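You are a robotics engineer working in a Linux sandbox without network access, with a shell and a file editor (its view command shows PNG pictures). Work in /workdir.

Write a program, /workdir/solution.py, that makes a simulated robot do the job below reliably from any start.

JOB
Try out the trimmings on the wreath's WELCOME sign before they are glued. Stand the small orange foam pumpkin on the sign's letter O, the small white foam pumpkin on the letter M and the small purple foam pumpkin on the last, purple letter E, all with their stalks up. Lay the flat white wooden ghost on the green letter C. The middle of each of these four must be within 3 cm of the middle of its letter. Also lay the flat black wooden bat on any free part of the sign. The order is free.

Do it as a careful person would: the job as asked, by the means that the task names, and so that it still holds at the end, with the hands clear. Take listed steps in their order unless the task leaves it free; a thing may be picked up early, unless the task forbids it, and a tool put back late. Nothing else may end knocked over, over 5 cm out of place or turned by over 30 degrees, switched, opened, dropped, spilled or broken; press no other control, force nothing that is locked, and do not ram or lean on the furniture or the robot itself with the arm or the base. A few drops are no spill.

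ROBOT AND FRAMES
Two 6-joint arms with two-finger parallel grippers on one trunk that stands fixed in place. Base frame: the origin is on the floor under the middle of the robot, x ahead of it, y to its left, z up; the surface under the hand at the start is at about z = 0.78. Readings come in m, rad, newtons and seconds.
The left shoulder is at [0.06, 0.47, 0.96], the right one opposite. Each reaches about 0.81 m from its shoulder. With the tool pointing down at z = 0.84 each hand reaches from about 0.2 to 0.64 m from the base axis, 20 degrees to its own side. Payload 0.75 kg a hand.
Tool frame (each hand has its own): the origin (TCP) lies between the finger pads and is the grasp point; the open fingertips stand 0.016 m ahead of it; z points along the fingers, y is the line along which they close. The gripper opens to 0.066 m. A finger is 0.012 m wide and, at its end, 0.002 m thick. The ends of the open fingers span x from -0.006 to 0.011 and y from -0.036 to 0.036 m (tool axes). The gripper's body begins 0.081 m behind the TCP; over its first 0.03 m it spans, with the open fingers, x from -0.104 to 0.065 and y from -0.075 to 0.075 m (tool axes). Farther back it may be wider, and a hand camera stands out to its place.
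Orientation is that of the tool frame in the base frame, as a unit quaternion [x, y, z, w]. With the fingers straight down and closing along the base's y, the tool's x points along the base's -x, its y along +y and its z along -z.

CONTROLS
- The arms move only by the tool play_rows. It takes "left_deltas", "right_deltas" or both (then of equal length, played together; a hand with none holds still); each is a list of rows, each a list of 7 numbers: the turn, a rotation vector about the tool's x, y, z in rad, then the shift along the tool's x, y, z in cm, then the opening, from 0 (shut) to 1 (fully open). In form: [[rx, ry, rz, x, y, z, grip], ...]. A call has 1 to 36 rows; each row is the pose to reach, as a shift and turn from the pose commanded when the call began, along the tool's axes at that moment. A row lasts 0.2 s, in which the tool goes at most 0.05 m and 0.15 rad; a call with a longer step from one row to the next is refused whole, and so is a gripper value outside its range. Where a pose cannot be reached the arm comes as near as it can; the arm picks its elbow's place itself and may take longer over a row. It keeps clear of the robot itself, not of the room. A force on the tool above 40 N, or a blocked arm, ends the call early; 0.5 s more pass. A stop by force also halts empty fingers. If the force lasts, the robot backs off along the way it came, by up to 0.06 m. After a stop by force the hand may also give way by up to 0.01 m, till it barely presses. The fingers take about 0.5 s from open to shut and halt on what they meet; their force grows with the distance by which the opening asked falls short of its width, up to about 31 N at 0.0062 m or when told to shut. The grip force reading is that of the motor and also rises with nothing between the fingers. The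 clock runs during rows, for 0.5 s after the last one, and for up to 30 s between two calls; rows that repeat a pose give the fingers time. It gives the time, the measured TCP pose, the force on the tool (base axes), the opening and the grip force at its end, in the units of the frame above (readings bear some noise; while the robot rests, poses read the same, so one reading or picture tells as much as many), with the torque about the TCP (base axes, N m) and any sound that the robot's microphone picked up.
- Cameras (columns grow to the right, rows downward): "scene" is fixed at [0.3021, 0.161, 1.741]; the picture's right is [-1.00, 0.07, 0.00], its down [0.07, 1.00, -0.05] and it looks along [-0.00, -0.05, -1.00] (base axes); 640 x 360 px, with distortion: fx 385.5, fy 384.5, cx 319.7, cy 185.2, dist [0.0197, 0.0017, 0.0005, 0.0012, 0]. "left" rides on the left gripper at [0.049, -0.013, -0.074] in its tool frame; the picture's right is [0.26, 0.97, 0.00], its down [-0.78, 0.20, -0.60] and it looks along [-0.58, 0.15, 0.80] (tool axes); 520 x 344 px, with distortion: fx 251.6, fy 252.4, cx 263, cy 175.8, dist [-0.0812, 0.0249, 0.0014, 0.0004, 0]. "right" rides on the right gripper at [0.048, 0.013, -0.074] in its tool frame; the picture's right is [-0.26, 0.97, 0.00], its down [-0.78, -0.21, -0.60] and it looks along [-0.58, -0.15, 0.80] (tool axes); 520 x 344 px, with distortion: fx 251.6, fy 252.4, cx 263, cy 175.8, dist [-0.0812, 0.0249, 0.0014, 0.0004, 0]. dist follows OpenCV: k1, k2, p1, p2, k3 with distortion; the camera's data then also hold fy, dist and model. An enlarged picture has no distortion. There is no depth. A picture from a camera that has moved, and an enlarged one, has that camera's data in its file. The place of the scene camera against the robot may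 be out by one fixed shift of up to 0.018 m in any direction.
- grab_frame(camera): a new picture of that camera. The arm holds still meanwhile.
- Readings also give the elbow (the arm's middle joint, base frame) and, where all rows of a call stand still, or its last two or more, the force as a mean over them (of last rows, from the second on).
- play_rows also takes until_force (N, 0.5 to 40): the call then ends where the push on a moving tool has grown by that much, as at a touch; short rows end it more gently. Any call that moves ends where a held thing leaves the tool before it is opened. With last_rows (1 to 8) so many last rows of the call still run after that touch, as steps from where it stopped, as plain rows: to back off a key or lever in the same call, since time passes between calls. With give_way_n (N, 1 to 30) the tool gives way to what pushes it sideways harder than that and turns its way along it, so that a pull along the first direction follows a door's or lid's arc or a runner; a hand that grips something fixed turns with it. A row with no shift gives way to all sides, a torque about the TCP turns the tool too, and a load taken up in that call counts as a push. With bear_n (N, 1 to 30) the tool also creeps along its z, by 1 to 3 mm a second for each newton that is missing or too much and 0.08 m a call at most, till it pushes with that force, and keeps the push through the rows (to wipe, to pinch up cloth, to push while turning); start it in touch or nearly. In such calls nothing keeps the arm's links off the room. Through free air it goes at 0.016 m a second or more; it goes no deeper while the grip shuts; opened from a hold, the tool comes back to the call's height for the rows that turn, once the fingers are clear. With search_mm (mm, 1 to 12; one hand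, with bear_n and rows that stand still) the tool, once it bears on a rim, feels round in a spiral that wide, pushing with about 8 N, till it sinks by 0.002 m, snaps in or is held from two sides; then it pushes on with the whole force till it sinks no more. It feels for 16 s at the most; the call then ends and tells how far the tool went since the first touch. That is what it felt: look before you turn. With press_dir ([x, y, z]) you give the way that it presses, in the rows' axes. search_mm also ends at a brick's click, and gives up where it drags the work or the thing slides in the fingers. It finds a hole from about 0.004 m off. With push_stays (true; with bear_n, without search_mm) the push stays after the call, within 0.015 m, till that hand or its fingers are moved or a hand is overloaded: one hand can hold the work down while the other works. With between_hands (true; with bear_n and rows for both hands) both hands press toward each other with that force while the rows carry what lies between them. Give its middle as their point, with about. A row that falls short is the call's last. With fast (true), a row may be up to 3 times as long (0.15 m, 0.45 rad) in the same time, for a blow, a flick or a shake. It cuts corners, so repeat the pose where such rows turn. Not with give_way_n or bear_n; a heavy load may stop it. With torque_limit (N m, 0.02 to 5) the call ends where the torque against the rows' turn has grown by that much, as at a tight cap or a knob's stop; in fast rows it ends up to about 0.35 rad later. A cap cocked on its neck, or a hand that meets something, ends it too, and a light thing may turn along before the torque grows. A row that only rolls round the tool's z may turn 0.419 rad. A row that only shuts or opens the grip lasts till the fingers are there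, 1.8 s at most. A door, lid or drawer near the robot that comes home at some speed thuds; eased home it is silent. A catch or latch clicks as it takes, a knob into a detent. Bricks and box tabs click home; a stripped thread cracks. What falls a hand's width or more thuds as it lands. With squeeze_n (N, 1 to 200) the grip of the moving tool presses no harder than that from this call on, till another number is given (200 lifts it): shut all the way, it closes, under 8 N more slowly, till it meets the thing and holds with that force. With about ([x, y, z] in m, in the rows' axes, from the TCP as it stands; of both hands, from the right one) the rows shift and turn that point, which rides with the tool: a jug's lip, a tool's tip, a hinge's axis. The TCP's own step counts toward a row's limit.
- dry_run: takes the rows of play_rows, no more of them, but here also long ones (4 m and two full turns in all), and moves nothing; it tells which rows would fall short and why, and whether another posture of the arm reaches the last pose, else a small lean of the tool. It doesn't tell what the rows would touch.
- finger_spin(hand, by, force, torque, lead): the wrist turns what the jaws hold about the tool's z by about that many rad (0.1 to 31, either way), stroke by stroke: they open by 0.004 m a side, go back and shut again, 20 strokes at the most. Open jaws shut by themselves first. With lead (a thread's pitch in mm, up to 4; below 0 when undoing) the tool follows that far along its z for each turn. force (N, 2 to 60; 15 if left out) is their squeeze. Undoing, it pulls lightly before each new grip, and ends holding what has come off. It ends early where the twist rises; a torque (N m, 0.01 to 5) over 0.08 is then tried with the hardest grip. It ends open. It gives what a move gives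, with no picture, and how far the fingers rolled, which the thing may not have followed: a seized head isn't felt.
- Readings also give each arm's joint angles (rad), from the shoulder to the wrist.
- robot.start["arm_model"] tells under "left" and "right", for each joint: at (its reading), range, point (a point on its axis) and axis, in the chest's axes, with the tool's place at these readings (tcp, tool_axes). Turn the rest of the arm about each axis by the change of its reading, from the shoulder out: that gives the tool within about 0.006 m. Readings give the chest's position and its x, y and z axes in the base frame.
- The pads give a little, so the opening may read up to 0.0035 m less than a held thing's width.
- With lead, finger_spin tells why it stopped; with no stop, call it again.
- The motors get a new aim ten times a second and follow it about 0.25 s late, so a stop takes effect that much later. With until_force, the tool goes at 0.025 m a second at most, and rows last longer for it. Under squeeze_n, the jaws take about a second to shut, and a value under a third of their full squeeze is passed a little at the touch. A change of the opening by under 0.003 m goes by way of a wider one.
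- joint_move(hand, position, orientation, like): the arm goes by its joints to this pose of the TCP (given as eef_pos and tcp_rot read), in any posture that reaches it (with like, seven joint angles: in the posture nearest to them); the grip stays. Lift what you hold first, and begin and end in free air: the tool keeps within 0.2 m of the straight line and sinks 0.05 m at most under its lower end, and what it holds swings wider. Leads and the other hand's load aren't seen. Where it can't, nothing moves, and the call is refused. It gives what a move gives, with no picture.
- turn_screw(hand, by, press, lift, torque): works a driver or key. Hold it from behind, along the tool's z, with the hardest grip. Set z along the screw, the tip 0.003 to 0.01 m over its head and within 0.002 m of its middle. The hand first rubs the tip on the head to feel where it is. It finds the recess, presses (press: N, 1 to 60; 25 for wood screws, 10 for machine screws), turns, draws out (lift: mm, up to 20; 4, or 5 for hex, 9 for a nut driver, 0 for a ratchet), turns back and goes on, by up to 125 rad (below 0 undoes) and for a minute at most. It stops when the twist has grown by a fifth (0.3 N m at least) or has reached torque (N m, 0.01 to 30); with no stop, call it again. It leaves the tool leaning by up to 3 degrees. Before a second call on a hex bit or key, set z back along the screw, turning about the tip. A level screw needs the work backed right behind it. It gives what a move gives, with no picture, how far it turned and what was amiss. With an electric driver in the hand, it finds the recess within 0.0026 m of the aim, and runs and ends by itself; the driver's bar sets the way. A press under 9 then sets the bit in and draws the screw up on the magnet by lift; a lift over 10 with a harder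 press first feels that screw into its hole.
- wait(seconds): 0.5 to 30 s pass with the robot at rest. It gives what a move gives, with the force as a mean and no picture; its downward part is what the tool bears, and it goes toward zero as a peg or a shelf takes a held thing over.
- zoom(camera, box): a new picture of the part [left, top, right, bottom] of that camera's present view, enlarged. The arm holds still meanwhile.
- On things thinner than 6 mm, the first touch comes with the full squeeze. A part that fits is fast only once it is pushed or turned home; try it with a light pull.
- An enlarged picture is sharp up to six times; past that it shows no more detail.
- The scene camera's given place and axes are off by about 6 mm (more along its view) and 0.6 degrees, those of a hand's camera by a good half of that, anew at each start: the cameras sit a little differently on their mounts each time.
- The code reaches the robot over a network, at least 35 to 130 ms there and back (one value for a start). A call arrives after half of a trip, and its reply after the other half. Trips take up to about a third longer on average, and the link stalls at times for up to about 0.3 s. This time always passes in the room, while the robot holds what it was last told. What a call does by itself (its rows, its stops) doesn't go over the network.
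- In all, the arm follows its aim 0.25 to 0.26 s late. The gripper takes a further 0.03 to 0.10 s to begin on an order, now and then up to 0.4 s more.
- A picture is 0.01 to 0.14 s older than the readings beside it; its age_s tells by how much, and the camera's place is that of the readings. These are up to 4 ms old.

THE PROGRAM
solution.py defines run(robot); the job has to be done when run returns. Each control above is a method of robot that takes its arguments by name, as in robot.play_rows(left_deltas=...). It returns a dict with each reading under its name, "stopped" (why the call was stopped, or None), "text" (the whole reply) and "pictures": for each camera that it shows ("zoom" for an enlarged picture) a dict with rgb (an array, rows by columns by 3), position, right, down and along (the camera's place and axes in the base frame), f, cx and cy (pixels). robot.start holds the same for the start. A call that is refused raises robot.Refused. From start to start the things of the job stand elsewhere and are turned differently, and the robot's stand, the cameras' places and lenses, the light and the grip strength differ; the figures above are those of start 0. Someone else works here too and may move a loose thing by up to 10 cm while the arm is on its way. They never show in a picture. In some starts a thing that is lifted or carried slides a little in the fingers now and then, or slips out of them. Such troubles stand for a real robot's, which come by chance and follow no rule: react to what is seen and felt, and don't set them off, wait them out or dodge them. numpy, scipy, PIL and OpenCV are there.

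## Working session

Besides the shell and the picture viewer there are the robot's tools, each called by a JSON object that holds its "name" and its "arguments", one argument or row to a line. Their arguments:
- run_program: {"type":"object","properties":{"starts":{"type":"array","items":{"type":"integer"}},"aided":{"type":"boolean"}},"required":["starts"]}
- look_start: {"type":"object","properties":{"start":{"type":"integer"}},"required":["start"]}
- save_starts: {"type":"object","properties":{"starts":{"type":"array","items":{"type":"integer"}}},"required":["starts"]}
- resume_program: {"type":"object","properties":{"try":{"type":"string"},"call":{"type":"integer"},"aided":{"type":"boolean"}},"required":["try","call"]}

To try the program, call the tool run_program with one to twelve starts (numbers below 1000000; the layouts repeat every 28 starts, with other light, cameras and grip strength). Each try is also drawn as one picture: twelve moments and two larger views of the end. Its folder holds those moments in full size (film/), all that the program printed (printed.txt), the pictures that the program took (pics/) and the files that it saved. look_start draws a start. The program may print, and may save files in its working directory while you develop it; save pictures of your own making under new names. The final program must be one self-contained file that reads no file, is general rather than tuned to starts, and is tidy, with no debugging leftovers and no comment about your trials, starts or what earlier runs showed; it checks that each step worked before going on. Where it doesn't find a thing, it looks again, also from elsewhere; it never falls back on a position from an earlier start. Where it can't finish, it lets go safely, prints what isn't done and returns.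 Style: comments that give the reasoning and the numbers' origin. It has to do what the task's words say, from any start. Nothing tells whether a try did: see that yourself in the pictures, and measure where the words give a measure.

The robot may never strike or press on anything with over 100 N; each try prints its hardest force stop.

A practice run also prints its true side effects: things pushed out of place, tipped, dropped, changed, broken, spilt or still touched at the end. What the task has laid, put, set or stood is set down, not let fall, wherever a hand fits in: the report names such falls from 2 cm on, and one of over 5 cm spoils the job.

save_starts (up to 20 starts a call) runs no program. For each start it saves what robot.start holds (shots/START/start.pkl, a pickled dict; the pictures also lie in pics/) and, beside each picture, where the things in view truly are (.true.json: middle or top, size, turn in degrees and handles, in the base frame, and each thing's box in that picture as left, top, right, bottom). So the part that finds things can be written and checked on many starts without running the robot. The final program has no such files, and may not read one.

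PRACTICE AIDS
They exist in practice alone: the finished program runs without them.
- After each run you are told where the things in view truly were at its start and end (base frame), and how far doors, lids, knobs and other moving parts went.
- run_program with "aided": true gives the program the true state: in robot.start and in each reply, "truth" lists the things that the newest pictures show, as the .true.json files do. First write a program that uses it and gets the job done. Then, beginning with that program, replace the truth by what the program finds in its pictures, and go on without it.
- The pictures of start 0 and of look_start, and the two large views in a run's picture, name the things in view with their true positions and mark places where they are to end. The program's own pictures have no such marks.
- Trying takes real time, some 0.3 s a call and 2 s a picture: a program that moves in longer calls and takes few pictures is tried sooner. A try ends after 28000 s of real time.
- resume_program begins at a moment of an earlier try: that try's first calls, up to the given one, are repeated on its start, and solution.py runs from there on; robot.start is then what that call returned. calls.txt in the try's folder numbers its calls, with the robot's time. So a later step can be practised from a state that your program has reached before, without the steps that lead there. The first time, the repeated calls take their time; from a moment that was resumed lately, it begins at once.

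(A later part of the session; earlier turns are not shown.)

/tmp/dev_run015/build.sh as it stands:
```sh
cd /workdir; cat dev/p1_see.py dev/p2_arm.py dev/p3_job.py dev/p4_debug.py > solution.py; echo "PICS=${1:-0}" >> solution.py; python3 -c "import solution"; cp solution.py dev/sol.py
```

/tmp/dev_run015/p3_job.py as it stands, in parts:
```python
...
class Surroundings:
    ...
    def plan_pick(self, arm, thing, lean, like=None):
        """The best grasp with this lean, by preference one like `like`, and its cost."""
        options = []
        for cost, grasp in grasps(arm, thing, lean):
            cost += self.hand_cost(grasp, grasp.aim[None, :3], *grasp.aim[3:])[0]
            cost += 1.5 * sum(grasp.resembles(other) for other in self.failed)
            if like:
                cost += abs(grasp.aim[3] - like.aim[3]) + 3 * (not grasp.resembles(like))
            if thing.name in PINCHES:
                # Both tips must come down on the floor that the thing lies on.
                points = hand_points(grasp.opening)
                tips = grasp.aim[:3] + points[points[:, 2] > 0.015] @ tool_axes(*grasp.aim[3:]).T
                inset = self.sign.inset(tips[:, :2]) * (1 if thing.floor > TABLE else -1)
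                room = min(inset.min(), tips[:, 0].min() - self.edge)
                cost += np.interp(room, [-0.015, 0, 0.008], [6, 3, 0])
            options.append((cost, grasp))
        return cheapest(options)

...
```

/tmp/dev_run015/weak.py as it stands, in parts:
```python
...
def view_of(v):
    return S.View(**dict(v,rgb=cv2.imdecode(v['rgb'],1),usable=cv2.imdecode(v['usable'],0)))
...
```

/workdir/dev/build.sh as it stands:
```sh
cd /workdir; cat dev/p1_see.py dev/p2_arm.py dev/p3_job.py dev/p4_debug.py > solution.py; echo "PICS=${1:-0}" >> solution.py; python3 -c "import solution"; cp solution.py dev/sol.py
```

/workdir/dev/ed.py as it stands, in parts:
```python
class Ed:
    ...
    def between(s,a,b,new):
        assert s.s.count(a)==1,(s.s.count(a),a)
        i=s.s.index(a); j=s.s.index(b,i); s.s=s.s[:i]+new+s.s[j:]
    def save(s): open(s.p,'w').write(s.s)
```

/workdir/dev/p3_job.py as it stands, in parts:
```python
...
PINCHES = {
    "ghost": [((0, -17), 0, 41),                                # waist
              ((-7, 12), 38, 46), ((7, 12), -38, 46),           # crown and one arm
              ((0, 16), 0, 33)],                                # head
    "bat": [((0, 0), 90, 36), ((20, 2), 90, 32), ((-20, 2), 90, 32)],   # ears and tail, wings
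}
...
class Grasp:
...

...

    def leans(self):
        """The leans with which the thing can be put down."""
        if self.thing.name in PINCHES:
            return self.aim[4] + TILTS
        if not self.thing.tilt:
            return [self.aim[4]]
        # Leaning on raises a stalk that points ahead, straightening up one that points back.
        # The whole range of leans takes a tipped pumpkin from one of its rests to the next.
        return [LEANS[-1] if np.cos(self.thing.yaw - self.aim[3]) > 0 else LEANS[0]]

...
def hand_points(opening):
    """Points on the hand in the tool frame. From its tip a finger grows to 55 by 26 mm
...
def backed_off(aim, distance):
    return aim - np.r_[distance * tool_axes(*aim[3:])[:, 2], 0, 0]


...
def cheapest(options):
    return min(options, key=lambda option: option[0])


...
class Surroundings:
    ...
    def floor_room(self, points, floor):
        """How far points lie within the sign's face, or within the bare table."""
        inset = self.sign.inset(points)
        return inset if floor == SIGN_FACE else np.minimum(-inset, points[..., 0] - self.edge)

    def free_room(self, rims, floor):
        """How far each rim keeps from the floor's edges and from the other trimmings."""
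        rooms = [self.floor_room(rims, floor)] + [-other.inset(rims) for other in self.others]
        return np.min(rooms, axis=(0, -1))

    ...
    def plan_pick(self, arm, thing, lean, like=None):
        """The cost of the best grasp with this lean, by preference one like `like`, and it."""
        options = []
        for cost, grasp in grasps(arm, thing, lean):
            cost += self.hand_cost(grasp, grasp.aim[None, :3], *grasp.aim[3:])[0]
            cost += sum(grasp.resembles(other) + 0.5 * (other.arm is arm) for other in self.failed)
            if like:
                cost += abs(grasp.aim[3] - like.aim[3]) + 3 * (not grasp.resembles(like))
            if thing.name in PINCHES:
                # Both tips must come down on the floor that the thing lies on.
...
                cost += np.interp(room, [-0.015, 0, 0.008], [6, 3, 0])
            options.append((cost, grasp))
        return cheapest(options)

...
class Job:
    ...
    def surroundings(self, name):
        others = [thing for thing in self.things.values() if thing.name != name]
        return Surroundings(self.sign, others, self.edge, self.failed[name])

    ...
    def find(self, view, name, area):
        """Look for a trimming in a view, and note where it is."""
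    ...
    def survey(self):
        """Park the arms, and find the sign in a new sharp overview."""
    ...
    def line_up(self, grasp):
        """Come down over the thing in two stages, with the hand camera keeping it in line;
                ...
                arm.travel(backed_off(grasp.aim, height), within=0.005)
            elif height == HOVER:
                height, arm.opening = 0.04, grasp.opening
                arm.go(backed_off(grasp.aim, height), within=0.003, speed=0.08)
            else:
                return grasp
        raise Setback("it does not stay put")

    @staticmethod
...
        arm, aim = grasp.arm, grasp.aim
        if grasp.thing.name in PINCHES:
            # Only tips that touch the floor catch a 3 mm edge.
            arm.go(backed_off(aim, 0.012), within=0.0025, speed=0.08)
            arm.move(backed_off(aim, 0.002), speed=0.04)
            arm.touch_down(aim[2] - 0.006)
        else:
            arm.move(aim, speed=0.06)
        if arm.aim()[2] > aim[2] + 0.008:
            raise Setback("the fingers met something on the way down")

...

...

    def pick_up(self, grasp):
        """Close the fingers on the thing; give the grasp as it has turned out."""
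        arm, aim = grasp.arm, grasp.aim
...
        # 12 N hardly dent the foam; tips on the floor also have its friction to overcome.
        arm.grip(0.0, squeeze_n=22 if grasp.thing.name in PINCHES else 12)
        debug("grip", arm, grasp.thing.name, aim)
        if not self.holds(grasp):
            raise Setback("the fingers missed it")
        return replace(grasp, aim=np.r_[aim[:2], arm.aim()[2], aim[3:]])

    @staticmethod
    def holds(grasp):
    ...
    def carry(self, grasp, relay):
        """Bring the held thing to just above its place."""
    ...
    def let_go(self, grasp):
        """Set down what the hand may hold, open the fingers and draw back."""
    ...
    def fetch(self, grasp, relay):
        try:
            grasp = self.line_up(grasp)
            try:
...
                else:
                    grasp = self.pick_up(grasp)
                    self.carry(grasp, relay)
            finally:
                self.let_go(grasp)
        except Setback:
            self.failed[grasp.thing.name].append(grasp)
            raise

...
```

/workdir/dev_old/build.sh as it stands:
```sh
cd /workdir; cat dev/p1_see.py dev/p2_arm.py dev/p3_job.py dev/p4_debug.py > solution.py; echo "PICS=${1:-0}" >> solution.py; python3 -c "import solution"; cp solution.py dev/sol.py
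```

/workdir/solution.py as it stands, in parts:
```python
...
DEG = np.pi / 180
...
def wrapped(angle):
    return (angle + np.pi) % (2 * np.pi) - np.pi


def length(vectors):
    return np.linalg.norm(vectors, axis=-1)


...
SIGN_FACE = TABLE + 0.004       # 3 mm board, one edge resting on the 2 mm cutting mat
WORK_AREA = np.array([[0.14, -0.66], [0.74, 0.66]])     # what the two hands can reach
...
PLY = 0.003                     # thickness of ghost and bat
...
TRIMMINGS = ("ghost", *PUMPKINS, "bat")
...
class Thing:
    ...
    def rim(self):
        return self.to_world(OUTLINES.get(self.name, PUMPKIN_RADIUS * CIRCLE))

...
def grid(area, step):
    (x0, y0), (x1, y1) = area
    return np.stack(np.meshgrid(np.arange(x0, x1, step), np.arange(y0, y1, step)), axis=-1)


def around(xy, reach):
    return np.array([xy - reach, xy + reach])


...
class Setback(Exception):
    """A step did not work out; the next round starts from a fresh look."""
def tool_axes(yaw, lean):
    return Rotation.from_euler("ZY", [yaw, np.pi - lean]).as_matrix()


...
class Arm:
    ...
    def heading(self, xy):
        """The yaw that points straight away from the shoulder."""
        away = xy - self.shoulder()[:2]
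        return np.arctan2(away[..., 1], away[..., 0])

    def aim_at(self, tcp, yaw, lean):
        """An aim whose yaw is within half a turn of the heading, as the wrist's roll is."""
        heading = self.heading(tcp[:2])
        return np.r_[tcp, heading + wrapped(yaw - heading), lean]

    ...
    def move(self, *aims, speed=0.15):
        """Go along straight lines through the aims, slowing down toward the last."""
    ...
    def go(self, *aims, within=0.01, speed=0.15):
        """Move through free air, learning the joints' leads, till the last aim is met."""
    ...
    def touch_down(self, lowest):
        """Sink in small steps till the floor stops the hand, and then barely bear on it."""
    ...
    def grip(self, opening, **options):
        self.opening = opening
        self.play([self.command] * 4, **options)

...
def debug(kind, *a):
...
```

```bash
cd /workdir; cat > /tmp/e.py <<'E'
import sys; sys.path.insert(0,'dev'); from ed import Ed
c=Ed('dev/p3_job.py')
c.rep('''    def leans(self):
''','''    def tips(self):
        """The places of the opened fingertips' corners."""
        points = hand_points(self.opening)
        return (self.aim[:3] + points[points[:, 2] > 0.015] @ tool_axes(*self.aim[3:]).T)[:, :2]

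    def leans(self):
''')
c.between('''                points = hand_points(grasp.opening)
                tips =''','''                cost += np.interp(room''','''                room = self.floor_room(grasp.tips(), thing.floor).min()
''')
c.between('''    def pick_up(''','''        # 12 N hardly dent''','''    @staticmethod
    def come_down(grasp):
        """Lower the fingers to where they are to close."""
        arm, aim = grasp.arm, grasp.aim
        if grasp.thing.name in PINCHES:
            # Only tips that touch the floor catch a 3 mm edge.
            arm.go(backed_off(aim, 0.012), within=0.0025, speed=0.08)
            arm.move(backed_off(aim, 0.002), speed=0.04)
            arm.touch_down(aim[2] - 0.006)
        else:
            arm.move(aim, speed=0.06)
        if arm.aim()[2] > aim[2] + 0.008:
            raise Setback("the fingers met something on the way down")

    def astride(self, grasp):
        """With one tip on the sign and one beside it, a pinch passes over a flat thing."""
        inset = self.sign.inset(grasp.tips()) * (1 if grasp.thing.floor == SIGN_FACE else -1)
        return grasp.thing.name in PINCHES and inset.min() < 0.002

    def slide_clear(self, grasp):
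        """Draw a flat thing away from the sign's edge, with the shut fingertips on it."""
        arm, thing = grasp.arm, grasp.thing
        shifts = grid(around(np.zeros(2), 0.06), 0.005).reshape(-1, 2)
        room = self.surroundings(thing.name).free_room(thing.rim() + shifts[:, None], thing.floor)
        shift = shifts[np.argmax(np.minimum(room, 0.02) - 0.2 * length(shifts))]
        arm.grip(0.0, squeeze_n=12)
        self.come_down(replace(grasp, aim=backed_off(grasp.aim, PLY)))
        # Aimed 3 mm too low, the soft arm bears on it with a few newtons.
        arm.move(arm.aim() + [*shift, -0.003, 0, 0], speed=0.03)
        self.expected[thing.name] = thing.xy + shift
        arm.move(backed_off(arm.aim(), 0.02), speed=0.05)

    def pick_up(self, grasp):
        """Close the fingers on the thing; give the grasp as it has turned out."""
        arm, aim = grasp.arm, grasp.aim
        self.come_down(grasp)
''')
c.rep('''                grasp = self.pick_up(grasp)
                self.carry(grasp, relay)
''','''                if self.astride(grasp):
                    self.slide_clear(grasp)
                else:
                    grasp = self.pick_up(grasp)
                    self.carry(grasp, relay)
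''')
c.save()
E
python3 /tmp/e.py && bash dev/build.sh; cat > dev/x_mess.py <<'E'

_calibrate = Job.calibrate
def _messed(job):
    view = _calibrate(job)
    rng = np.random.default_rng(int(1e5 * job.sign.xy[0]))
    def put(name, place_of, leans):
        nonlocal view
        for n in TRIMMINGS: job.find(view, n, WORK_AREA)
        thing = job.things[name]
        cost, grasp = cheapest([job.surroundings(name).plan_pick(a, thing, l) for a in job.arms for l in leans])
        if not np.isfinite(cost): return
        arm = grasp.arm
        try:
            grasp = job.pick_up(job.line_up(grasp))
            place = place_of(grasp)
            arm.go(arm.aim() + [0, 0, 0.025, 0, 0], place + [0, 0, 0.02, 0, 0], within=0.003, speed=0.1)
            job.let_go(grasp)
        except Setback as e:
            print("mess", name, e)
        job.expected.clear()
        view = job.survey()
    def at_edge(gap, turn):
        def place_of(grasp):
            t, s = grasp.thing, job.sign
            d = min((wrapped(s.yaw + turn + k * np.pi - t.yaw) for k in (0, 1)), key=lambda d: abs(wrapped(grasp.aim[3] + d + 0.6)))
            yaw = grasp.aim[3] + d
            load = grasp.load(yaw, grasp.aim[4])
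            xy = np.array([0.2, s.xy[1] + (0.17 if t.name == "bat" else 0.075)])
            while s.inset(xy + load[:, :2]).max() < -gap: xy[0] += 0.001
            return grasp.arm.aim_at(np.r_[xy, grasp.aim[2] + 0.004], yaw, grasp.aim[4])
        return place_of
    def tipped(by):
        def place_of(grasp):
            yaw = grasp.arm.heading(grasp.aim[:2]) + rng.uniform(-0.9, 0.9)
            return grasp.arm.aim_at(grasp.aim[:3] + [0.02, 0, 0.005], yaw, grasp.aim[4] + by * DEG)
        return place_of
    k = rng.integers(2)
    put("bat", at_edge([0.001, -0.014][k], 0), [0])
    put("ghost", at_edge([-0.012, -0.032][k], np.pi / 2), [0])
    put("purple pumpkin", tipped(82), [-38 * DEG])
    put("white pumpkin", tipped(48), [-5 * DEG])
    debug("MESSED")
    return view
Job.calibrate = _messed
E
cat dev/x_mess.py >> solution.py; python3 -c "import solution"
```

```text
(no output)
```

{"name": "run_program", "arguments": {
  "starts": [0,8,10,23],
  "aided": true
}}

```text
start 0: the program ran to its end; ended at 1144 s after 446 calls; force stops 0; side effects: welcome sign was pushed out of place; picture: runs/017_start0/film.png
truly, at the start (base frame, m): wooden ghost middle [0.328, 0.108, 0.781], turned -90.0 degrees; welcome sign middle [0.484, 0.06, 0.783], turned -90.0 degrees; wooden bat middle [0.467, 0.363, 0.781], turned -63.0 degrees; foam pumpkin middle [0.345, -0.144, 0.804], turned 114.0 degrees; sign face top [0.484, -0.062, 0.784], turned -91.0 degrees; foam pumpkin middle [0.277, -0.008, 0.804], turned 23.0 degrees; foam pumpkin middle [0.468, -0.216, 0.804], turned -108.0 degrees; tied mesh curl middle [0.777, 0.208, 0.824], its own corners [[0.758, 0.268, 0.803], [0.824, 0.181, 0.826], [0.809, 0.165, 0.824], [0.72, 0.222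, 0.812]], 82% lying open; tied mesh curl middle [0.8, 0.144, 0.832], its own corners [[0.797, 0.171, 0.834], [0.831, 0.161, 0.832], [0.822, 0.135, 0.828], [0.771, 0.115, 0.819]], 100% lying open
truly, at the end (base frame, m): wooden ghost middle [0.523, 0.108, 0.786], turned 160.0 degrees; welcome sign middle [0.562, 0.025, 0.783], turned -111.0 degrees; wooden bat middle [0.63, 0.18, 0.786], turned -39.0 degrees; foam pumpkin middle [0.518, -0.104, 0.809], turned 126.0 degrees; sign face top [0.517, -0.088, 0.785], turned -112.0 degrees; foam pumpkin middle [0.541, -0.04, 0.809], turned 22.0 degrees; foam pumpkin middle [0.508, -0.162, 0.809], turned 158.0 degrees
Not in place: ghost

start 8: the program ran to its end; ended at 971 s after 423 calls; force stops 0; side effects: welcome sign was pushed out of place; picture: runs/017_start8/film.png
truly, at the start (base frame, m): wooden ghost middle [0.354, 0.031, 0.781], turned 82.0 degrees; welcome sign middle [0.478, 0.087, 0.783], turned -88.0 degrees; wooden bat middle [0.328, 0.379, 0.781], turned -150.0 degrees; foam pumpkin middle [0.295, -0.134, 0.804], turned 6.0 degrees; sign face top [0.482, -0.034, 0.784], turned -89.0 degrees; foam pumpkin middle [0.318, -0.063, 0.804], turned 11.0 degrees; foam pumpkin middle [0.366, -0.281, 0.804], turned -49.0 degrees
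truly, at the end (base frame, m): wooden ghost middle [0.426, 0.078, 0.784], turned 2.0 degrees; welcome sign middle [0.422, 0.08, 0.781], turned -98.0 degrees; wooden bat middle [0.436, 0.175, 0.784], turned 140.0 degrees; foam pumpkin middle [0.411, -0.056, 0.807], turned -91.0 degrees; sign face top [0.405, -0.04, 0.783], turned -99.0 degrees; foam pumpkin middle [0.416, 0.013, 0.807], turned 2.0 degrees; foam pumpkin middle [0.41, -0.12, 0.807], turned -49.0 degrees; flat striped mesh piece middle [0.612, 0.6, 0.782], its own corners [[0.517, 0.727, 0.787], [0.517, 0.473, 0.79], [0.707, 0.473, 0.79], [0.707, 0.727, 0.787]], 100% lying open
mess white pumpkin the hand did not get there
Fetching the purple pumpkin: the hand did not get there
All five trimmings are in place.

start 10: the program ran to its end; ended at 928 s after 422 calls; force stops 0; side effects: none; picture: runs/017_start10/film.png
truly, at the start (base frame, m): wooden ghost middle [0.35, 0.12, 0.781], turned 173.0 degrees; welcome sign middle [0.484, 0.01, 0.783], turned -90.0 degrees; wooden bat middle [0.288, 0.275, 0.781], turned -147.0 degrees; foam pumpkin middle [0.314, -0.254, 0.804], turned 104.0 degrees; sign face top [0.484, -0.112, 0.784], turned -91.0 degrees; foam pumpkin middle [0.285, 0.021, 0.804], turned 20.0 degrees; foam pumpkin middle [0.434, -0.36, 0.804], turned 73.0 degrees
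truly, at the end (base frame, m): wooden ghost middle [0.489, 0.008, 0.786], turned 1.0 degrees; welcome sign middle [0.485, 0.01, 0.783], turned -90.0 degrees; wooden bat middle [0.486, 0.107, 0.786], turned 130.0 degrees; foam pumpkin middle [0.494, -0.123, 0.809], turned 134.0 degrees; sign face top [0.484, -0.112, 0.784], turned -91.0 degrees; foam pumpkin middle [0.485, -0.056, 0.808], turned 41.0 degrees; foam pumpkin middle [0.501, -0.191, 0.809], turned 91.0 degrees; flat striped mesh piece middle [0.612, 0.6, 0.782], its own corners [[0.517, 0.727, 0.787], [0.517, 0.473, 0.79], [0.707, 0.473, 0.79], [0.707, 0.727, 0.787]], 100% lying open
mess white pumpkin the hand did not get there
Fetching the purple pumpkin: the hand did not get there
Fetching the purple pumpkin: it is no longer where it was
All five trimmings are in place.

start 23: the program ran to its end; ended at 948 s after 447 calls; force stops 0; side effects: wooden bat was let fall 2 cm into its place; picture: runs/017_start23/film.png
truly, at the start (base frame, m): wooden ghost middle [0.279, 0.173, 0.781], turned 92.0 degrees; welcome sign middle [0.475, 0.064, 0.783], turned 94.0 degrees; wooden bat middle [0.299, 0.373, 0.781], turned 168.0 degrees; foam pumpkin middle [0.346, -0.1, 0.804], turned 3.0 degrees; sign face top [0.466, 0.185, 0.784], turned 94.0 degrees; foam pumpkin middle [0.299, 0.055, 0.804], turned 121.0 degrees; foam pumpkin middle [0.493, -0.345, 0.804], turned -118.0 degrees
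truly, at the end (base frame, m): wooden ghost middle [0.472, 0.066, 0.786], turned 0.0 degrees; welcome sign middle [0.476, 0.064, 0.783], turned 94.0 degrees; wooden bat middle [0.47, -0.034, 0.786], turned 143.0 degrees; foam pumpkin middle [0.464, 0.195, 0.808], turned 11.0 degrees; sign face top [0.468, 0.186, 0.784], turned 93.0 degrees; foam pumpkin middle [0.467, 0.131, 0.808], turned 130.0 degrees; foam pumpkin middle [0.447, 0.262, 0.808], turned -64.0 degrees; flat striped mesh piece middle [0.612, 0.65, 0.782], its own corners [[0.517, 0.777, 0.787], [0.517, 0.523, 0.79], [0.707, 0.523, 0.79], [0.708, 0.777, 0.787]], 100% lying open
mess bat stopped in row 6 (left hand): the held thing left the tool; the commanded pose is now the measured one
Fetching the white pumpkin: the hand did not get there
Parking the right hand: the hand did not get there
Parking the right hand: the hand did not get there
Parking the right hand: the hand did not get there
Fetching the white pumpkin: the hand did not get there
Fetching the white pumpkin: it does not stay put
All five trimmings are in place.
```

```bash
cd /workdir; cat > dev/rounds.py <<'E'
import sys,re
for r in sys.argv[1:]:
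    print('==',r); last={}; line=''
    for l in open(r+'/out.txt'):
        m=re.match(r'\s+find#(\d+) ([SH]) (\w+)[a-z ]* \[(.*?)\] yaw (\S+) score ([\d.]+).* tilt (\d+)',l)
        if m and m[2]=='S':
            v=[*map(float,m[4].split()),float(m[7])]
            if m[3] not in last or max(abs(a-b) for a,b in zip(v,last[m[3]]))>4:
                line+=' %s#%s(%d,%d y%s%s %s)'%(m[3][:2],m[1],v[0],v[1],m[5],' T'+m[7] if v[2] else '',m[6]); last[m[3]]=v
        elif m: line+=' h'+m[6]
        m=re.match(r'plan (\w+).* cost (\S+) (\w+) \[(.*)\] relay (\w+)',l)
        if m: line+='\n%s %s %s %s %s:'%(m[1][:2],m[2],m[3][0],[round(float(x)) for x in m[4].split()[3:]],m[5][0])
        m=re.match(r'\s+grip .* w (\d+)',l)
        if m: line+=' w'+m[1]
        if l.startswith('!!'): line+=' !!'+l[4:130].strip()
        if 'MESSED' in l: line+='\nMESSED'
    print(line)
E
python3 dev/rounds.py runs/017_*
```

```text
== runs/017_start0
 si#0(493,56 y-90 0.59) gh#2(335,104 y-90 0.94) pu#3(475,-220 y-180 1.16) wh#4(350,-149 y-180 1.07) or#5(284,-11 y-180 1.14) ba#6(475,359 y-63 0.94) h0.91 h0.93 w34 w49 ba#14(413,227 y-90 0.92) h0.96 h0.96 w41 w55 gh#18(422,118 y-178 0.94) h1.14 h1.12 w47 w66 pu#27(500,-227 y156 T49 1.15) h1.08 h1.07 w48 w66
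MESSED wh#36(373,-153 y-156 T49 1.05)
gh 7.0 l [-88, 0] F: h0.93 h0.94 w55
gh 7.0 l [-88, 0] F: h0.93 h0.95 w54 si#49(523,42 y-97 0.56) gh#50(462,114 y174 0.94) ba#54(464,224 y-97 0.92)
gh 7.8 l [-96, 0] F:
pu 3.0 r [-20, 40] r: h1.01 h1.09 w45 w45 w65 pu#60(365,-56 y-180 1.14)
gh 7.8 l [-96, 0] F:
pu 0.2 r [50, 5] F: h1.14 h1.15 w48 w48 w66 pu#69(519,-152 y-180 1.11)
gh 7.8 l [-96, 0] F: h0.94 h0.95 w55 si#75(541,38 y-102 0.54) gh#76(482,113 y170 0.94) ba#80(483,222 y-98 0.91)
gh 8.2 l [-100, 0] F:
wh 3.3 r [20, 40] r: h0.92 h0.94 h0.94 w43 w43 w65 wh#88(358,-81 y-180 1.00)
gh 8.2 l [-100, 0] F:
wh 0.9 r [50, 20] F: h1.12 h1.08 w49 w49 w66 wh#97(513,-90 y-180 0.87)
gh 8.2 l [-100, 0] F: h0.94 h0.94 w55
gh 8.2 l [-98, 0] F:
or 3.7 r [60, 30] F: h1.06 h1.06 w47 w47 w66 or#115(527,-29 y-180 1.13)
gh 8.2 l [-100, 0] F:
ba 6.3 l [-98, 0] F: h0.86 h0.86 w50
gh 8.2 l [-100, 0] F:
ba 7.0 l [-98, 0] F: h0.88 h0.86 w50 ba#132(476,222 y-97 0.93)
gh 8.2 l [-100, 0] F:
ba 5.0 l [-97, 0] F: h0.88 h0.84 w50 pu#137(519,-157 y-180 1.10)
gh 8.2 l [-100, 0] F:
ba 5.8 l [-97, 0] F: h0.90 h0.87 w50 ba#148(471,222 y-98 0.94)
gh 8.2 l [-100, 0] F: h0.94 h0.95 w54 si#151(562,23 y-107 0.56) gh#152(517,103 y164 0.95) pu#153(522,-168 y-180 1.11) wh#154(524,-103 y-180 0.84) or#155(546,-43 y-180 1.11) h0.94
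gh 14.0 l [-106, 5] F:
ba 2.0 l [-98, 0] F: h0.90 h0.89 w34 w34 w49 ba#166(619,184 y-36 0.92)
gh 14.0 l [-106, 5] F: h0.95 h0.95 w54 si#169(571,20 y-112 0.51) gh#170(532,104 y160 0.95) pu#171(515,-168 y-180 1.11) ba#174(639,176 y-40 0.91)
== runs/017_start10
 si#0(466,26 y-90 0.67) gh#2(331,136 y172 0.95) pu#3(414,-341 y-180 1.14) wh#4(294,-236 y-180 0.99) or#5(267,38 y-180 1.16) ba#6(270,290 y-146 0.94) h0.84 h0.86 w34 w50 ba#14(374,200 y90 0.94) h0.74 h0.74 w45 w60 gh#18(372,88 y-1 0.95) h1.14 h1.14 w49 w65 pu#27(436,-332 y156 T89 1.13) h1.09 h1.10 w47 !!"right hand out of reach, approached as far as the arm can: row 9 (row 9: the arm can't take that pose from this posture; shor !!'heard: thud'] t 243.2
MESSED wh#36(328,-214 y-180 0.99)
gh 6.6 l [-53, 0] F: h0.95 h0.94 w59
gh 6.5 l [-53, 0] F: h0.95 h0.93 w60 gh#50(364,88 y-2 0.95)
gh 4.8 l [-54, 0] F: h0.95 h0.94 w60
gh 4.2 l [-56, 0] F: h0.96 h0.96 w45 w45 w59 gh#67(470,24 y1 0.95)
pu 2.6 r [-20, 40] r: h0.85 h0.88 w47 w47 w65 pu#77(320,-47 y-132 T49 1.15)
pu 2.2 r [50, 40] r: h1.09 h1.12 w46 !!"right hand out of reach, approached as far as the arm can: row 3 (row 3: the arm can't take that pose from this posture; shor w65 pu#85(342,-32 y-180 1.15)
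pu 0.5 r [50, 0] F: h0.00 pu#92(276,-104 y-180 1.14)
pu 1.0 r [50, 0] F: h1.14 h1.15 w49 w49 w65 pu#101(482,-173 y-180 1.11)
wh 0.3 r [40, 5] F: h1.09 h1.09 w48 w48 w65 wh#111(474,-107 y-180 0.99)
or 0.9 r [60, 20] F: h1.16 h1.11 w47 w47 w65 or#121(466,-39 y-180 1.13)
ba 5.4 l [-90, 0] F: h0.85 h0.84 w50
ba 5.4 l [-90, 0] F: h0.91 h0.85 w50 ba#138(368,199 y90 0.95)
ba 4.2 l [-90, 0] F: h0.92 h0.85 w50
ba 3.1 l [-90, 0] F: h0.94 h0.93 w30 w30 w45 ba#155(467,122 y130 0.94)
== runs/017_start23
 si#0(469,57 y94 0.68) gh#2(274,166 y92 0.96) pu#3(488,-350 y-180 1.13) wh#4(341,-108 y-180 1.00) or#5(294,48 y-180 1.14) ba#6(294,365 y168 0.94) h0.94 h0.94 w34 !!'stopped in row 6 (left hand): the held thing left the tool'] t 103.7 h0.90 h0.91 w41 w55 gh#18(372,156 y4 0.95) h1.13 h1.13 w47 w65 pu#27(518,-350 y-108 T89 1.07) h1.04 h1.05 w48 w65
MESSED wh#36(366,-104 y-132 T49 0.95)
gh 6.3 l [-48, 0] F: h0.93 h0.93 w59
gh 6.3 l [-48, 0] F: h0.93 h0.92 w60 gh#50(364,156 y4 0.94)
gh 4.7 l [-48, 0] F: h0.94 h0.92 w60 gh#58(354,154 y1 0.95)
gh 1.7 l [-51, 0] F: h0.95 h0.94 w45 w45 w60 gh#67(466,59 y1 0.94)
pu 3.3 r [70, 40] l: h0.75 h0.77 w47 w47 w65 pu#77(339,-20 y-84 T49 1.14)
pu 3.5 l [-80, 5] l: h1.08 h1.09 w47 w47 w65 pu#86(341,122 y-180 1.14)
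pu 0.2 l [-80, 0] F: h1.15 h1.14 w49 w49 w65 pu#95(441,254 y-180 1.12)
wh 3.2 r [50, 40] l: h0.78 !!"right hand out of reach, approached as far as the arm can: row 1 (row 1: the arm can't take that pose from this posture; shor !!"right hand out of reach, approached as far as the arm can: row 3 (row 3: the arm can't take that pose from this posture; shor !!"right hand out of reach, approached as far as the arm can: row 2 (row 2: the arm can't take that pose from this posture; shor !!"right hand out of reach, approached as far as the arm can: row 2 (row 2: the arm can't take that pose from this posture; shor
wh 4.7 r [50, 40] l: !!"right hand out of reach, approached as far as the arm can: row 3 (row 3: the arm can't take that pose from this posture; shor
wh 5.5 r [30, 40] l: h0.97 h0.95 h0.94 h1.00 h0.95 h0.95 h0.96
wh 5.9 r [10, 35] l: h0.90 h0.93 h0.89 h0.92 w44 w44 w65 wh#133(308,-42 y-180 1.02)
wh 0.3 l [-60, 5] F:
or 0.0 l [-60, 0] F: h1.15 h1.15 w47 w47 w65 or#143(461,122 y-180 1.13)
wh 0.3 l [-60, 5] F: h1.08 h1.08 w45 w45 w65 wh#151(464,184 y-180 0.93)
ba 2.4 l [-10, 5] F: h0.94 h0.94 w34 w34 w50 ba#162(464,-40 y143 0.94)
== runs/017_start8
 si#0(467,95 y-88 0.70) gh#2(342,39 y81 0.94) pu#3(354,-272 y-180 1.16) wh#4(282,-126 y-180 1.09) or#5(307,-54 y-180 1.16) ba#6(317,386 y-150 0.95) h0.94 h0.95 w35 w50 ba#14(367,266 y90 0.94) h0.90 h0.91 w40 w54 gh#18(373,192 y1 0.94) h1.15 h1.15 w47 w66 pu#27(384,-277 y-108 T49 1.06) h1.03 h1.05 w48 !!"right hand out of reach, approached as far as the arm can: row 9 (row 9: the arm can't take that pose from this posture; shor !!'heard: thud'] t 240.8
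MESSED wh#36(312,-106 y-180 1.07)
gh 7.2 l [-89, 0] F: h0.89 h0.87 w55
gh 7.2 l [-89, 0] F: h0.89 h0.86 w54 gh#50(364,184 y1 0.94)
gh 5.2 l [-89, 0] F: h0.87 h0.94 w55
gh 5.1 l [-88, 0] F: h0.88 h0.89 w54 gh#66(357,180 y1 0.95)
gh 3.6 l [-89, 0] F:
pu 3.3 r [70, 40] r: h0.88 h0.93 h0.96 h0.87 h1.00 w47 w47 si#76(412,88 y-98 0.69) w47 w65 gh#79(320,183 y2 0.96) pu#80(334,-202 y-132 T49 1.15) wh#81(286,-102 y-180 1.06) or#82(295,-52 y-180 1.15) ba#83(344,271 y86 0.94)
gh 3.5 l [-50, 0] F:
pu 3.4 r [50, 40] r: h1.05 h1.10 w46 !!"right hand out of reach, approached as far as the arm can: row 5 (row 5: the arm can't take that pose from this posture; shor w65 pu#88(357,-182 y-180 1.15)
gh 3.5 l [-50, 0] F:
pu 0.5 r [40, 0] F: h1.14 h1.14 w49 w49 w66 pu#97(399,-110 y-180 1.14)
gh 3.5 l [-50, 0] F: h0.95 h0.92 w45 w45 w60 gh#105(414,86 y2 0.93)
wh 0.1 r [80, 0] F: h0.99 h1.00 w49 w49 w66 wh#116(404,-43 y-180 0.95)
or 0.6 l [-60, 15] F: h1.17 h1.10 w47 w47 w66 or#126(405,22 y-180 1.13)
ba 6.1 l [-94, 0] F: h0.93 h0.93 w50
ba 5.9 l [-94, 0] F: h0.94 h0.92 w49
ba 5.2 l [-93, 0] F: h0.92 h0.91 w45 ba#151(335,272 y87 0.94)
ba 3.7 l [-93, 0] F: h0.92 h0.92 w30 w30 w45 ba#160(425,182 y140 0.94)
```

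```bash
cd /workdir; awk '/find#65 /,/find#78 /' runs/017_start8/out.txt | cut -c1-150; grep "out of reach" runs/017_start{8,23}/out.txt | cut -c1-420 | head -5; awk '/MESSED/{m=1} m&&/plan ghost/{c++} c==1' runs/017_start8/out.txt | cut -c1-150 | head -14; ls runs/017_start8/pics | wc -l; python3 -c "
import pickle;s=pickle.load(open('shots/0/start.pkl','rb'));m=s['arm_model']['right'];print(m['range'],m['at'],m['axis'],m['point'],sep='\n');print(s['arm_model']['left']['range'])"
```

```text
  find#65 S sign [467.8  95.6] yaw -88 score 0.70/0.00 up 1 tilt 0 same 0.00
  find#66 S ghost [357.6 180. ] yaw 1 score 0.95/0.36 up 1 tilt 0 same 0.00
  find#67 S purple pumpkin [ 384.  -277.6] yaw -108 score 1.06/0.00 up 0 tilt 49 same 0.00
  find#68 S white pumpkin [ 313.6 -106.8] yaw -180 score 1.07/0.00 up 1 tilt 0 same 0.00
  find#69 S orange pumpkin [304.8 -52.8] yaw -180 score 1.16/0.00 up 1 tilt 0 same 0.00
  find#70 S bat [367.2 266. ] yaw 90 score 0.94/0.45 up 1 tilt 0 same 0.00
plan ghost cost 3.6 left [358. 159. 796. -89.   0.] relay False
plan purple pumpkin cost 3.3 right [ 384.1 -277.3  804.2   70.    40. ] relay right
    move r [ 369. -320.  858.   70.   40.] err [ 0.8 -0.8  0.8 -0.2 -0.1] lead [-0.  0.  2.  5.  2. -1.] F [1.3, 0.1, 6.9] t 465.6
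  find#71 H purple pumpkin [ 386.4 -268. ] yaw -108 score 0.88/0.34 up 0 tilt 49 same 0.00
    move r [ 371. -310.  858.   70.   40.] err [-1.1  0.5 -0.7  0.1  0.1] lead [-0. -2.  1.  4. -1. -1.] F [0.6, -0.5, 5.9] t 468.1
  find#72 H purple pumpkin [ 384.8 -270.4] yaw -108 score 0.93/0.36 up 0 tilt 49 same 0.00
    move r [ 376. -294.  835.   70.   40.] err [ 4.1  0.1  2.4 -0.4  0.3] lead [  1.  -1. -12.  -1.  -0.  -2.] F [-11.2, -3.4, 5.0] t 470.2
    move r [ 376. -294.  835.   70.   40.] err [ 1.6  0.1  0.4 -0.1  0. ] lead [ 0. -2.  5.  5.  6. -3.] F [2.6, -0.3, 4.3] t 471.6
  find#73 H purple pumpkin [ 380.8 -279.2] yaw -108 score 0.96/0.45 up 0 tilt 49 same 0.00
    move r [ 366. -321.  858.   70.   40.] err [-2.   1.1 -1.1  0.6 -0.3] lead [-4. -3.  4.  8. -1. -5.] F [1.3, 0.9, 6.7] t 474.5
  find#74 H purple pumpkin [ 380.4 -280. ] yaw -108 score 0.87/0.42 up 0 tilt 49 same 0.00
    move r [ 372. -304.  835.   70.   40.] err [ 0.4 -0.6  0.8 -0.2  0.4] lead [  5.  -1. -15.  -5.  -4.   9.] F [-10.3, -3.6, 6.2] t 476.5
  find#75 H purple pumpkin [ 381.6 -278. ] yaw -108 score 1.00/0.57 up 0 tilt 49 same 0.00
    move r [ 382. -278.  804.   70.   40.] err [-0.4  0.  -0.2 -0.  -0.1] lead [  4.  -1. -16.  -4.  -2.   6.] F [-10.3, -3.8, 5.7] t 479.0
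  grip purple pumpkin w 47.9 f 9.7 off [ 1.2  0.6 -0.4] F [-9.2, -2.2, 4.5] t 481.8
    move r [291.  20. 826.  70.   0.] err [ -5.2  -3.4 -16.3   0.4  -1.6] lead [  1. -27. -25.  -1.  14.   1.] F [-5.0, -10.6, -4.0] t 488.3
    move r [291.  20. 826.  70.   0.] err [ 0.5 -2.  -9.2  0.1 -1.3] lead [ -1. -19.  -9.  -0.  -0.   4.] F [-9.1, -16.6, -1.0] t 489.9
    move r [291.  20. 826.  70.   0.] err [ -1.2  -3.  -12.5  -0.2  -1.5] lead [  1. -44.   8.   1.  -8.   2.] F [10.3, 17.8, -1.9] t 491.5
    move r [291.  20. 826.  70.   0.] err [-0.6 -1.8 -6.5 -0.4 -0.5] lead [  2. -54.   3.   1.  -3.   1.] F [6.5, 10.7, -5.9] t 493.1
  grip purple pumpkin w 47.6 f 9.5 off [-0.6 -1.8 15.5] F [6.5, 10.7, -5.9] t 493.1
  find#76 S sign [412.2  88.6] yaw -98 score 0.69/0.00 up 1 tilt 0 same 0.00
    move r [ 331. -200.  826.   50.    0.] err [0.2 2.4 5.9 0.2 0.8] lead [ -5. -38.   3.   1.  -5.   1.] F [11.7, 11.3, -5.3] t 500.9
    move r [ 331. -200.  826.   50.    0.] err [ 1.3  0.3  4.8 -0.3  0.9] lead [ -4. -12.  -2.   1.   0.  -2.] F [-0.5, 1.0, 1.7] t 502.3
    move r [ 331. -200.  826.   50.    0.] err [ 0.6 -0.4  2.9 -0.3  0.4] lead [ -2.  -2. -12.   1.  -0.  -2.] F [-8.1, -6.5, 3.5] t 503.6
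  grip purple pumpkin w 47.6 f 9.5 off [ 0.6 -0.4 24.9] F [-8.1, -6.5, 3.5] t 503.6
  find#77 S sign [413.   88.2] yaw -98 score 0.69/0.00 up 1 tilt 0 same 0.00
    move r [ 332. -200.  810.   50.    0.] err [ 1.   0.9  0.8  0.1 -0.1] lead [-2. -4.  5.  2. -6. -1.] F [2.5, 3.1, 6.3] t 508.1
    nudge -1.9 at [ 332.3 -199.3  808.7] ez 809.5 F [2.4, 3.5, 6.6] T [-0.31, 0.22, 0.04]
    nudge -1.9 at [ 332.4 -199.8  807.1] ez 807.5 F [3.2, 2.9, 5.2] T [-0.3, 0.23, 0.03]
    nudge -1.9 at [ 332.6 -199.6  804.5] ez 805.0 F [1.6, 2.5, 6.8] T [-0.28, 0.23, 0.03]
    nudge -1.9 at [ 332.6 -199.5  803.5] ez 803.8 F [-0.2, 1.8, 7.7] T [-0.24, 0.24, 0.08]
    nudge -1.9 at [ 333.1 -199.1  803.5] ez 803.7 F [2.8, 1.8, 9.2] T [-0.25, 0.31, 0.07]
    nudge 3.9 at [ 333.1 -199.1  803.5] ez 803.6 F [3.4, 1.9, 4.0] T [0.23, -0.25, 0.01]
  grip purple pumpkin w 65.6 f 0.0 off [0. 0. 0.] F [1.9, 0.5, 2.6] t 515.6
    move r [ 332. -200.  873.   50.    0.] err [ 0.3 -0.4  0.4 -0.2  0.1] lead [ -1. -36. -13.   3.   1.  -5.] F [-1.6, -2.0, -9.1] t 518.0
    move r [ 333. -200.  930.   50.    0.] err [-0.1 -0.9 -1.2  0.1  0.1] lead [ -0. -35. -20.   4.   7.  -3.] F [-0.6, -0.3, -9.2] t 519.8
    move r [ 220. -700. 1000.  -45.    0.] err [2.2 1.1 2.3 0.3 0.3] lead [ -7.   1. -16.   2.   4.  -4.] F [-6.1, 11.3, -7.5] t 525.0
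  find#78 S sign [411.4  87.8] yaw -98 score 0.69/0.00 up 1 tilt 0 same 0.00
runs/017_start8/out.txt:!! ["right hand out of reach, approached as far as the arm can: row 9 (row 9: the arm can't take that pose from this posture; short by 0.007 m and 0.087 rad)"] t 232.1
runs/017_start8/out.txt:!! ["right hand out of reach, approached as far as the arm can: row 5 (row 5: the arm can't take that pose from this posture; short by 0.013 m and 0.157 rad)"] t 555.6
runs/017_start23/out.txt:!! ["right hand out of reach, approached as far as the arm can: row 1 (row 1: the arm can't take that pose from this posture; short by 0.004 m and 0.017 rad)"] t 642.9
runs/017_start23/out.txt:!! ["right hand out of reach, approached as far as the arm can: row 3 (row 3: the arm can't take that pose from this posture; short by 0.028 m and 0.052 rad)"] t 644.1
runs/017_start23/out.txt:!! ["right hand out of reach, approached as far as the arm can: row 2 (row 2: the arm can't take that pose from this posture; short by 0.021 m and 0.017 rad)"] t 645.2
plan ghost cost 7.2 left [374. 171. 796. -89.   0.] relay False
    move l [374. 171. 866. -89.   0.] err [ 0.3  2.2  0.9  0.1 -0.2] lead [ 3. -1. -1.  1. -6.  0.] F [3.8, -2.5, 6.9] t 257.8
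  find#39 H ghost [374.4 191.2] yaw 1 score 0.89/0.00 up 1 tilt 0 same 0.00
    move l [375. 170. 836. -89.   0.] err [ 0.6 -0.5 -1.3 -0.1  0.1] lead [ 2. -4. -1.  3. -0.  1.] F [2.2, -1.7, 6.3] t 260.1
  find#40 H ghost [375.2 191.2] yaw 1 score 0.87/0.39 up 1 tilt 0 same 0.00
    move l [376. 170. 811. -89.   0.] err [ 0.3 -0.8  1.3 -0.1  0.2] lead [-1. -2.  1.  0. -2.  4.] F [2.7, -3.0, 6.0] t 267.0
    move l [376. 170. 801. -89.   0.] err [-0.2  0.3  1.   0.4 -0.1] lead [-1.  0.  1. -3. -6.  1.] F [2.5, -1.2, 9.2] t 268.8
    nudge -2.7 at [375.6 170.2 802. ] ez 801.7 F [-2.7, 2.3, 11.2] T [0.27, 0.36, 0.03]
    nudge 6.4 at [375.3 170.5 802. ] ez 801.7 F [-0.3, 0.1, 4.5] T [-0.27, -0.33, 0.02]
    move l [340. 151. 799. -89.  -0.] err [ 0.3  0.7  0.9  0.4 -0.1] lead [  3. -43.   1.   0.  -4.  -0.] F [13.5, -13.4, -5.3] t 273.6
    move l [341. 151. 820. -88.  -0.] err [-0.4  0.5  0.1  0.  -0.1] lead [  2. -44. -13.  -1.   1.   7.] F [-1.3, 1.9, -10.3] t 275.3
  grip ghost w 55.4 f 0.0 off [0. 0. 0.] F [4.8, -5.2, -7.5] t 277.1
    move l [341. 150. 892. -88.  -0.] err [-0.8 -0.2 -0.2  0.1  0.1] lead [ -3. -43. -16.   1.   6.  -1.] F [-0.5, 1.4, -9.7] t 279.5
    move l [340. 150. 930. -88.  -0.] err [-0.1  1.5  0.7  0.1 -0.1] lead [ -2. -39. -20.   3.   6.  -3.] F [-1.7, 0.0, -9.7] t 281.3
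314
[[-3.05433, 3.05433], [-1.81514, 1.22173], [0.0, 0.0], [0.03491, 3.10669], [-3.05433, 3.05433], [-1.8326, 2.19911], [-3.05433, 3.05433]]
[0.77213, 0.3845, 0.0, 1.31214, 0.00052, 1.46049, 0.77144]
[[0.0, 0.0, 1.0], [-0.6977, 0.7164, 0.0], [0.0, 0.0, 0.0], [-0.6977, 0.7164, 0.0], [0.7107, 0.6922, -0.1256], [-0.6976, 0.7165, 0.0006], [-0.0116, -0.0105, -0.9999]]
[[0.06, -0.47, -0.048], [0.06, -0.47, 0.0], [0.06, -0.47, 0.0], [0.1802, -0.353, 0.2557], [0.3223, -0.2145, 0.2306], [0.3934, -0.1453, 0.2181], [0.3922, -0.1464, 0.1133]]
[[-3.05433, 3.05433], [-1.81514, 1.22173], [0.0, 0.0], [0.03491, 3.10669], [-3.05433, 3.05433], [-1.8326, 2.19911], [-3.05433, 3.05433]]
```

```bash
cd /workdir; cat > dev/raw.py <<'E'
import sys,pickle,numpy as np,cv2
sys.path.insert(0,'dev'); import sol as S
from weak import view_of
ims=[]
for a in sys.argv[1:]:
    d,ix=a.split(':'); L=pickle.load(open('runs/'+d+'/log.pkl','rb'))
    for i in map(int,ix.split(',')):
        im=cv2.resize(view_of(L[i][0]).rgb[...,::-1],(480,300),interpolation=cv2.INTER_AREA); cv2.putText(im,'#%d'%i,(2,14),0,0.5,(0,255,0),1); ims.append(im)
ims+=[0*ims[0]]*(-len(ims)%3)
cv2.imwrite('m.png',np.vstack([np.hstack(ims[k:k+3]) for k in range(0,len(ims),3)]))
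E
python3 dev/raw.py 017_start8:65,71,72,74,75,76
```

```text
(no output)
```

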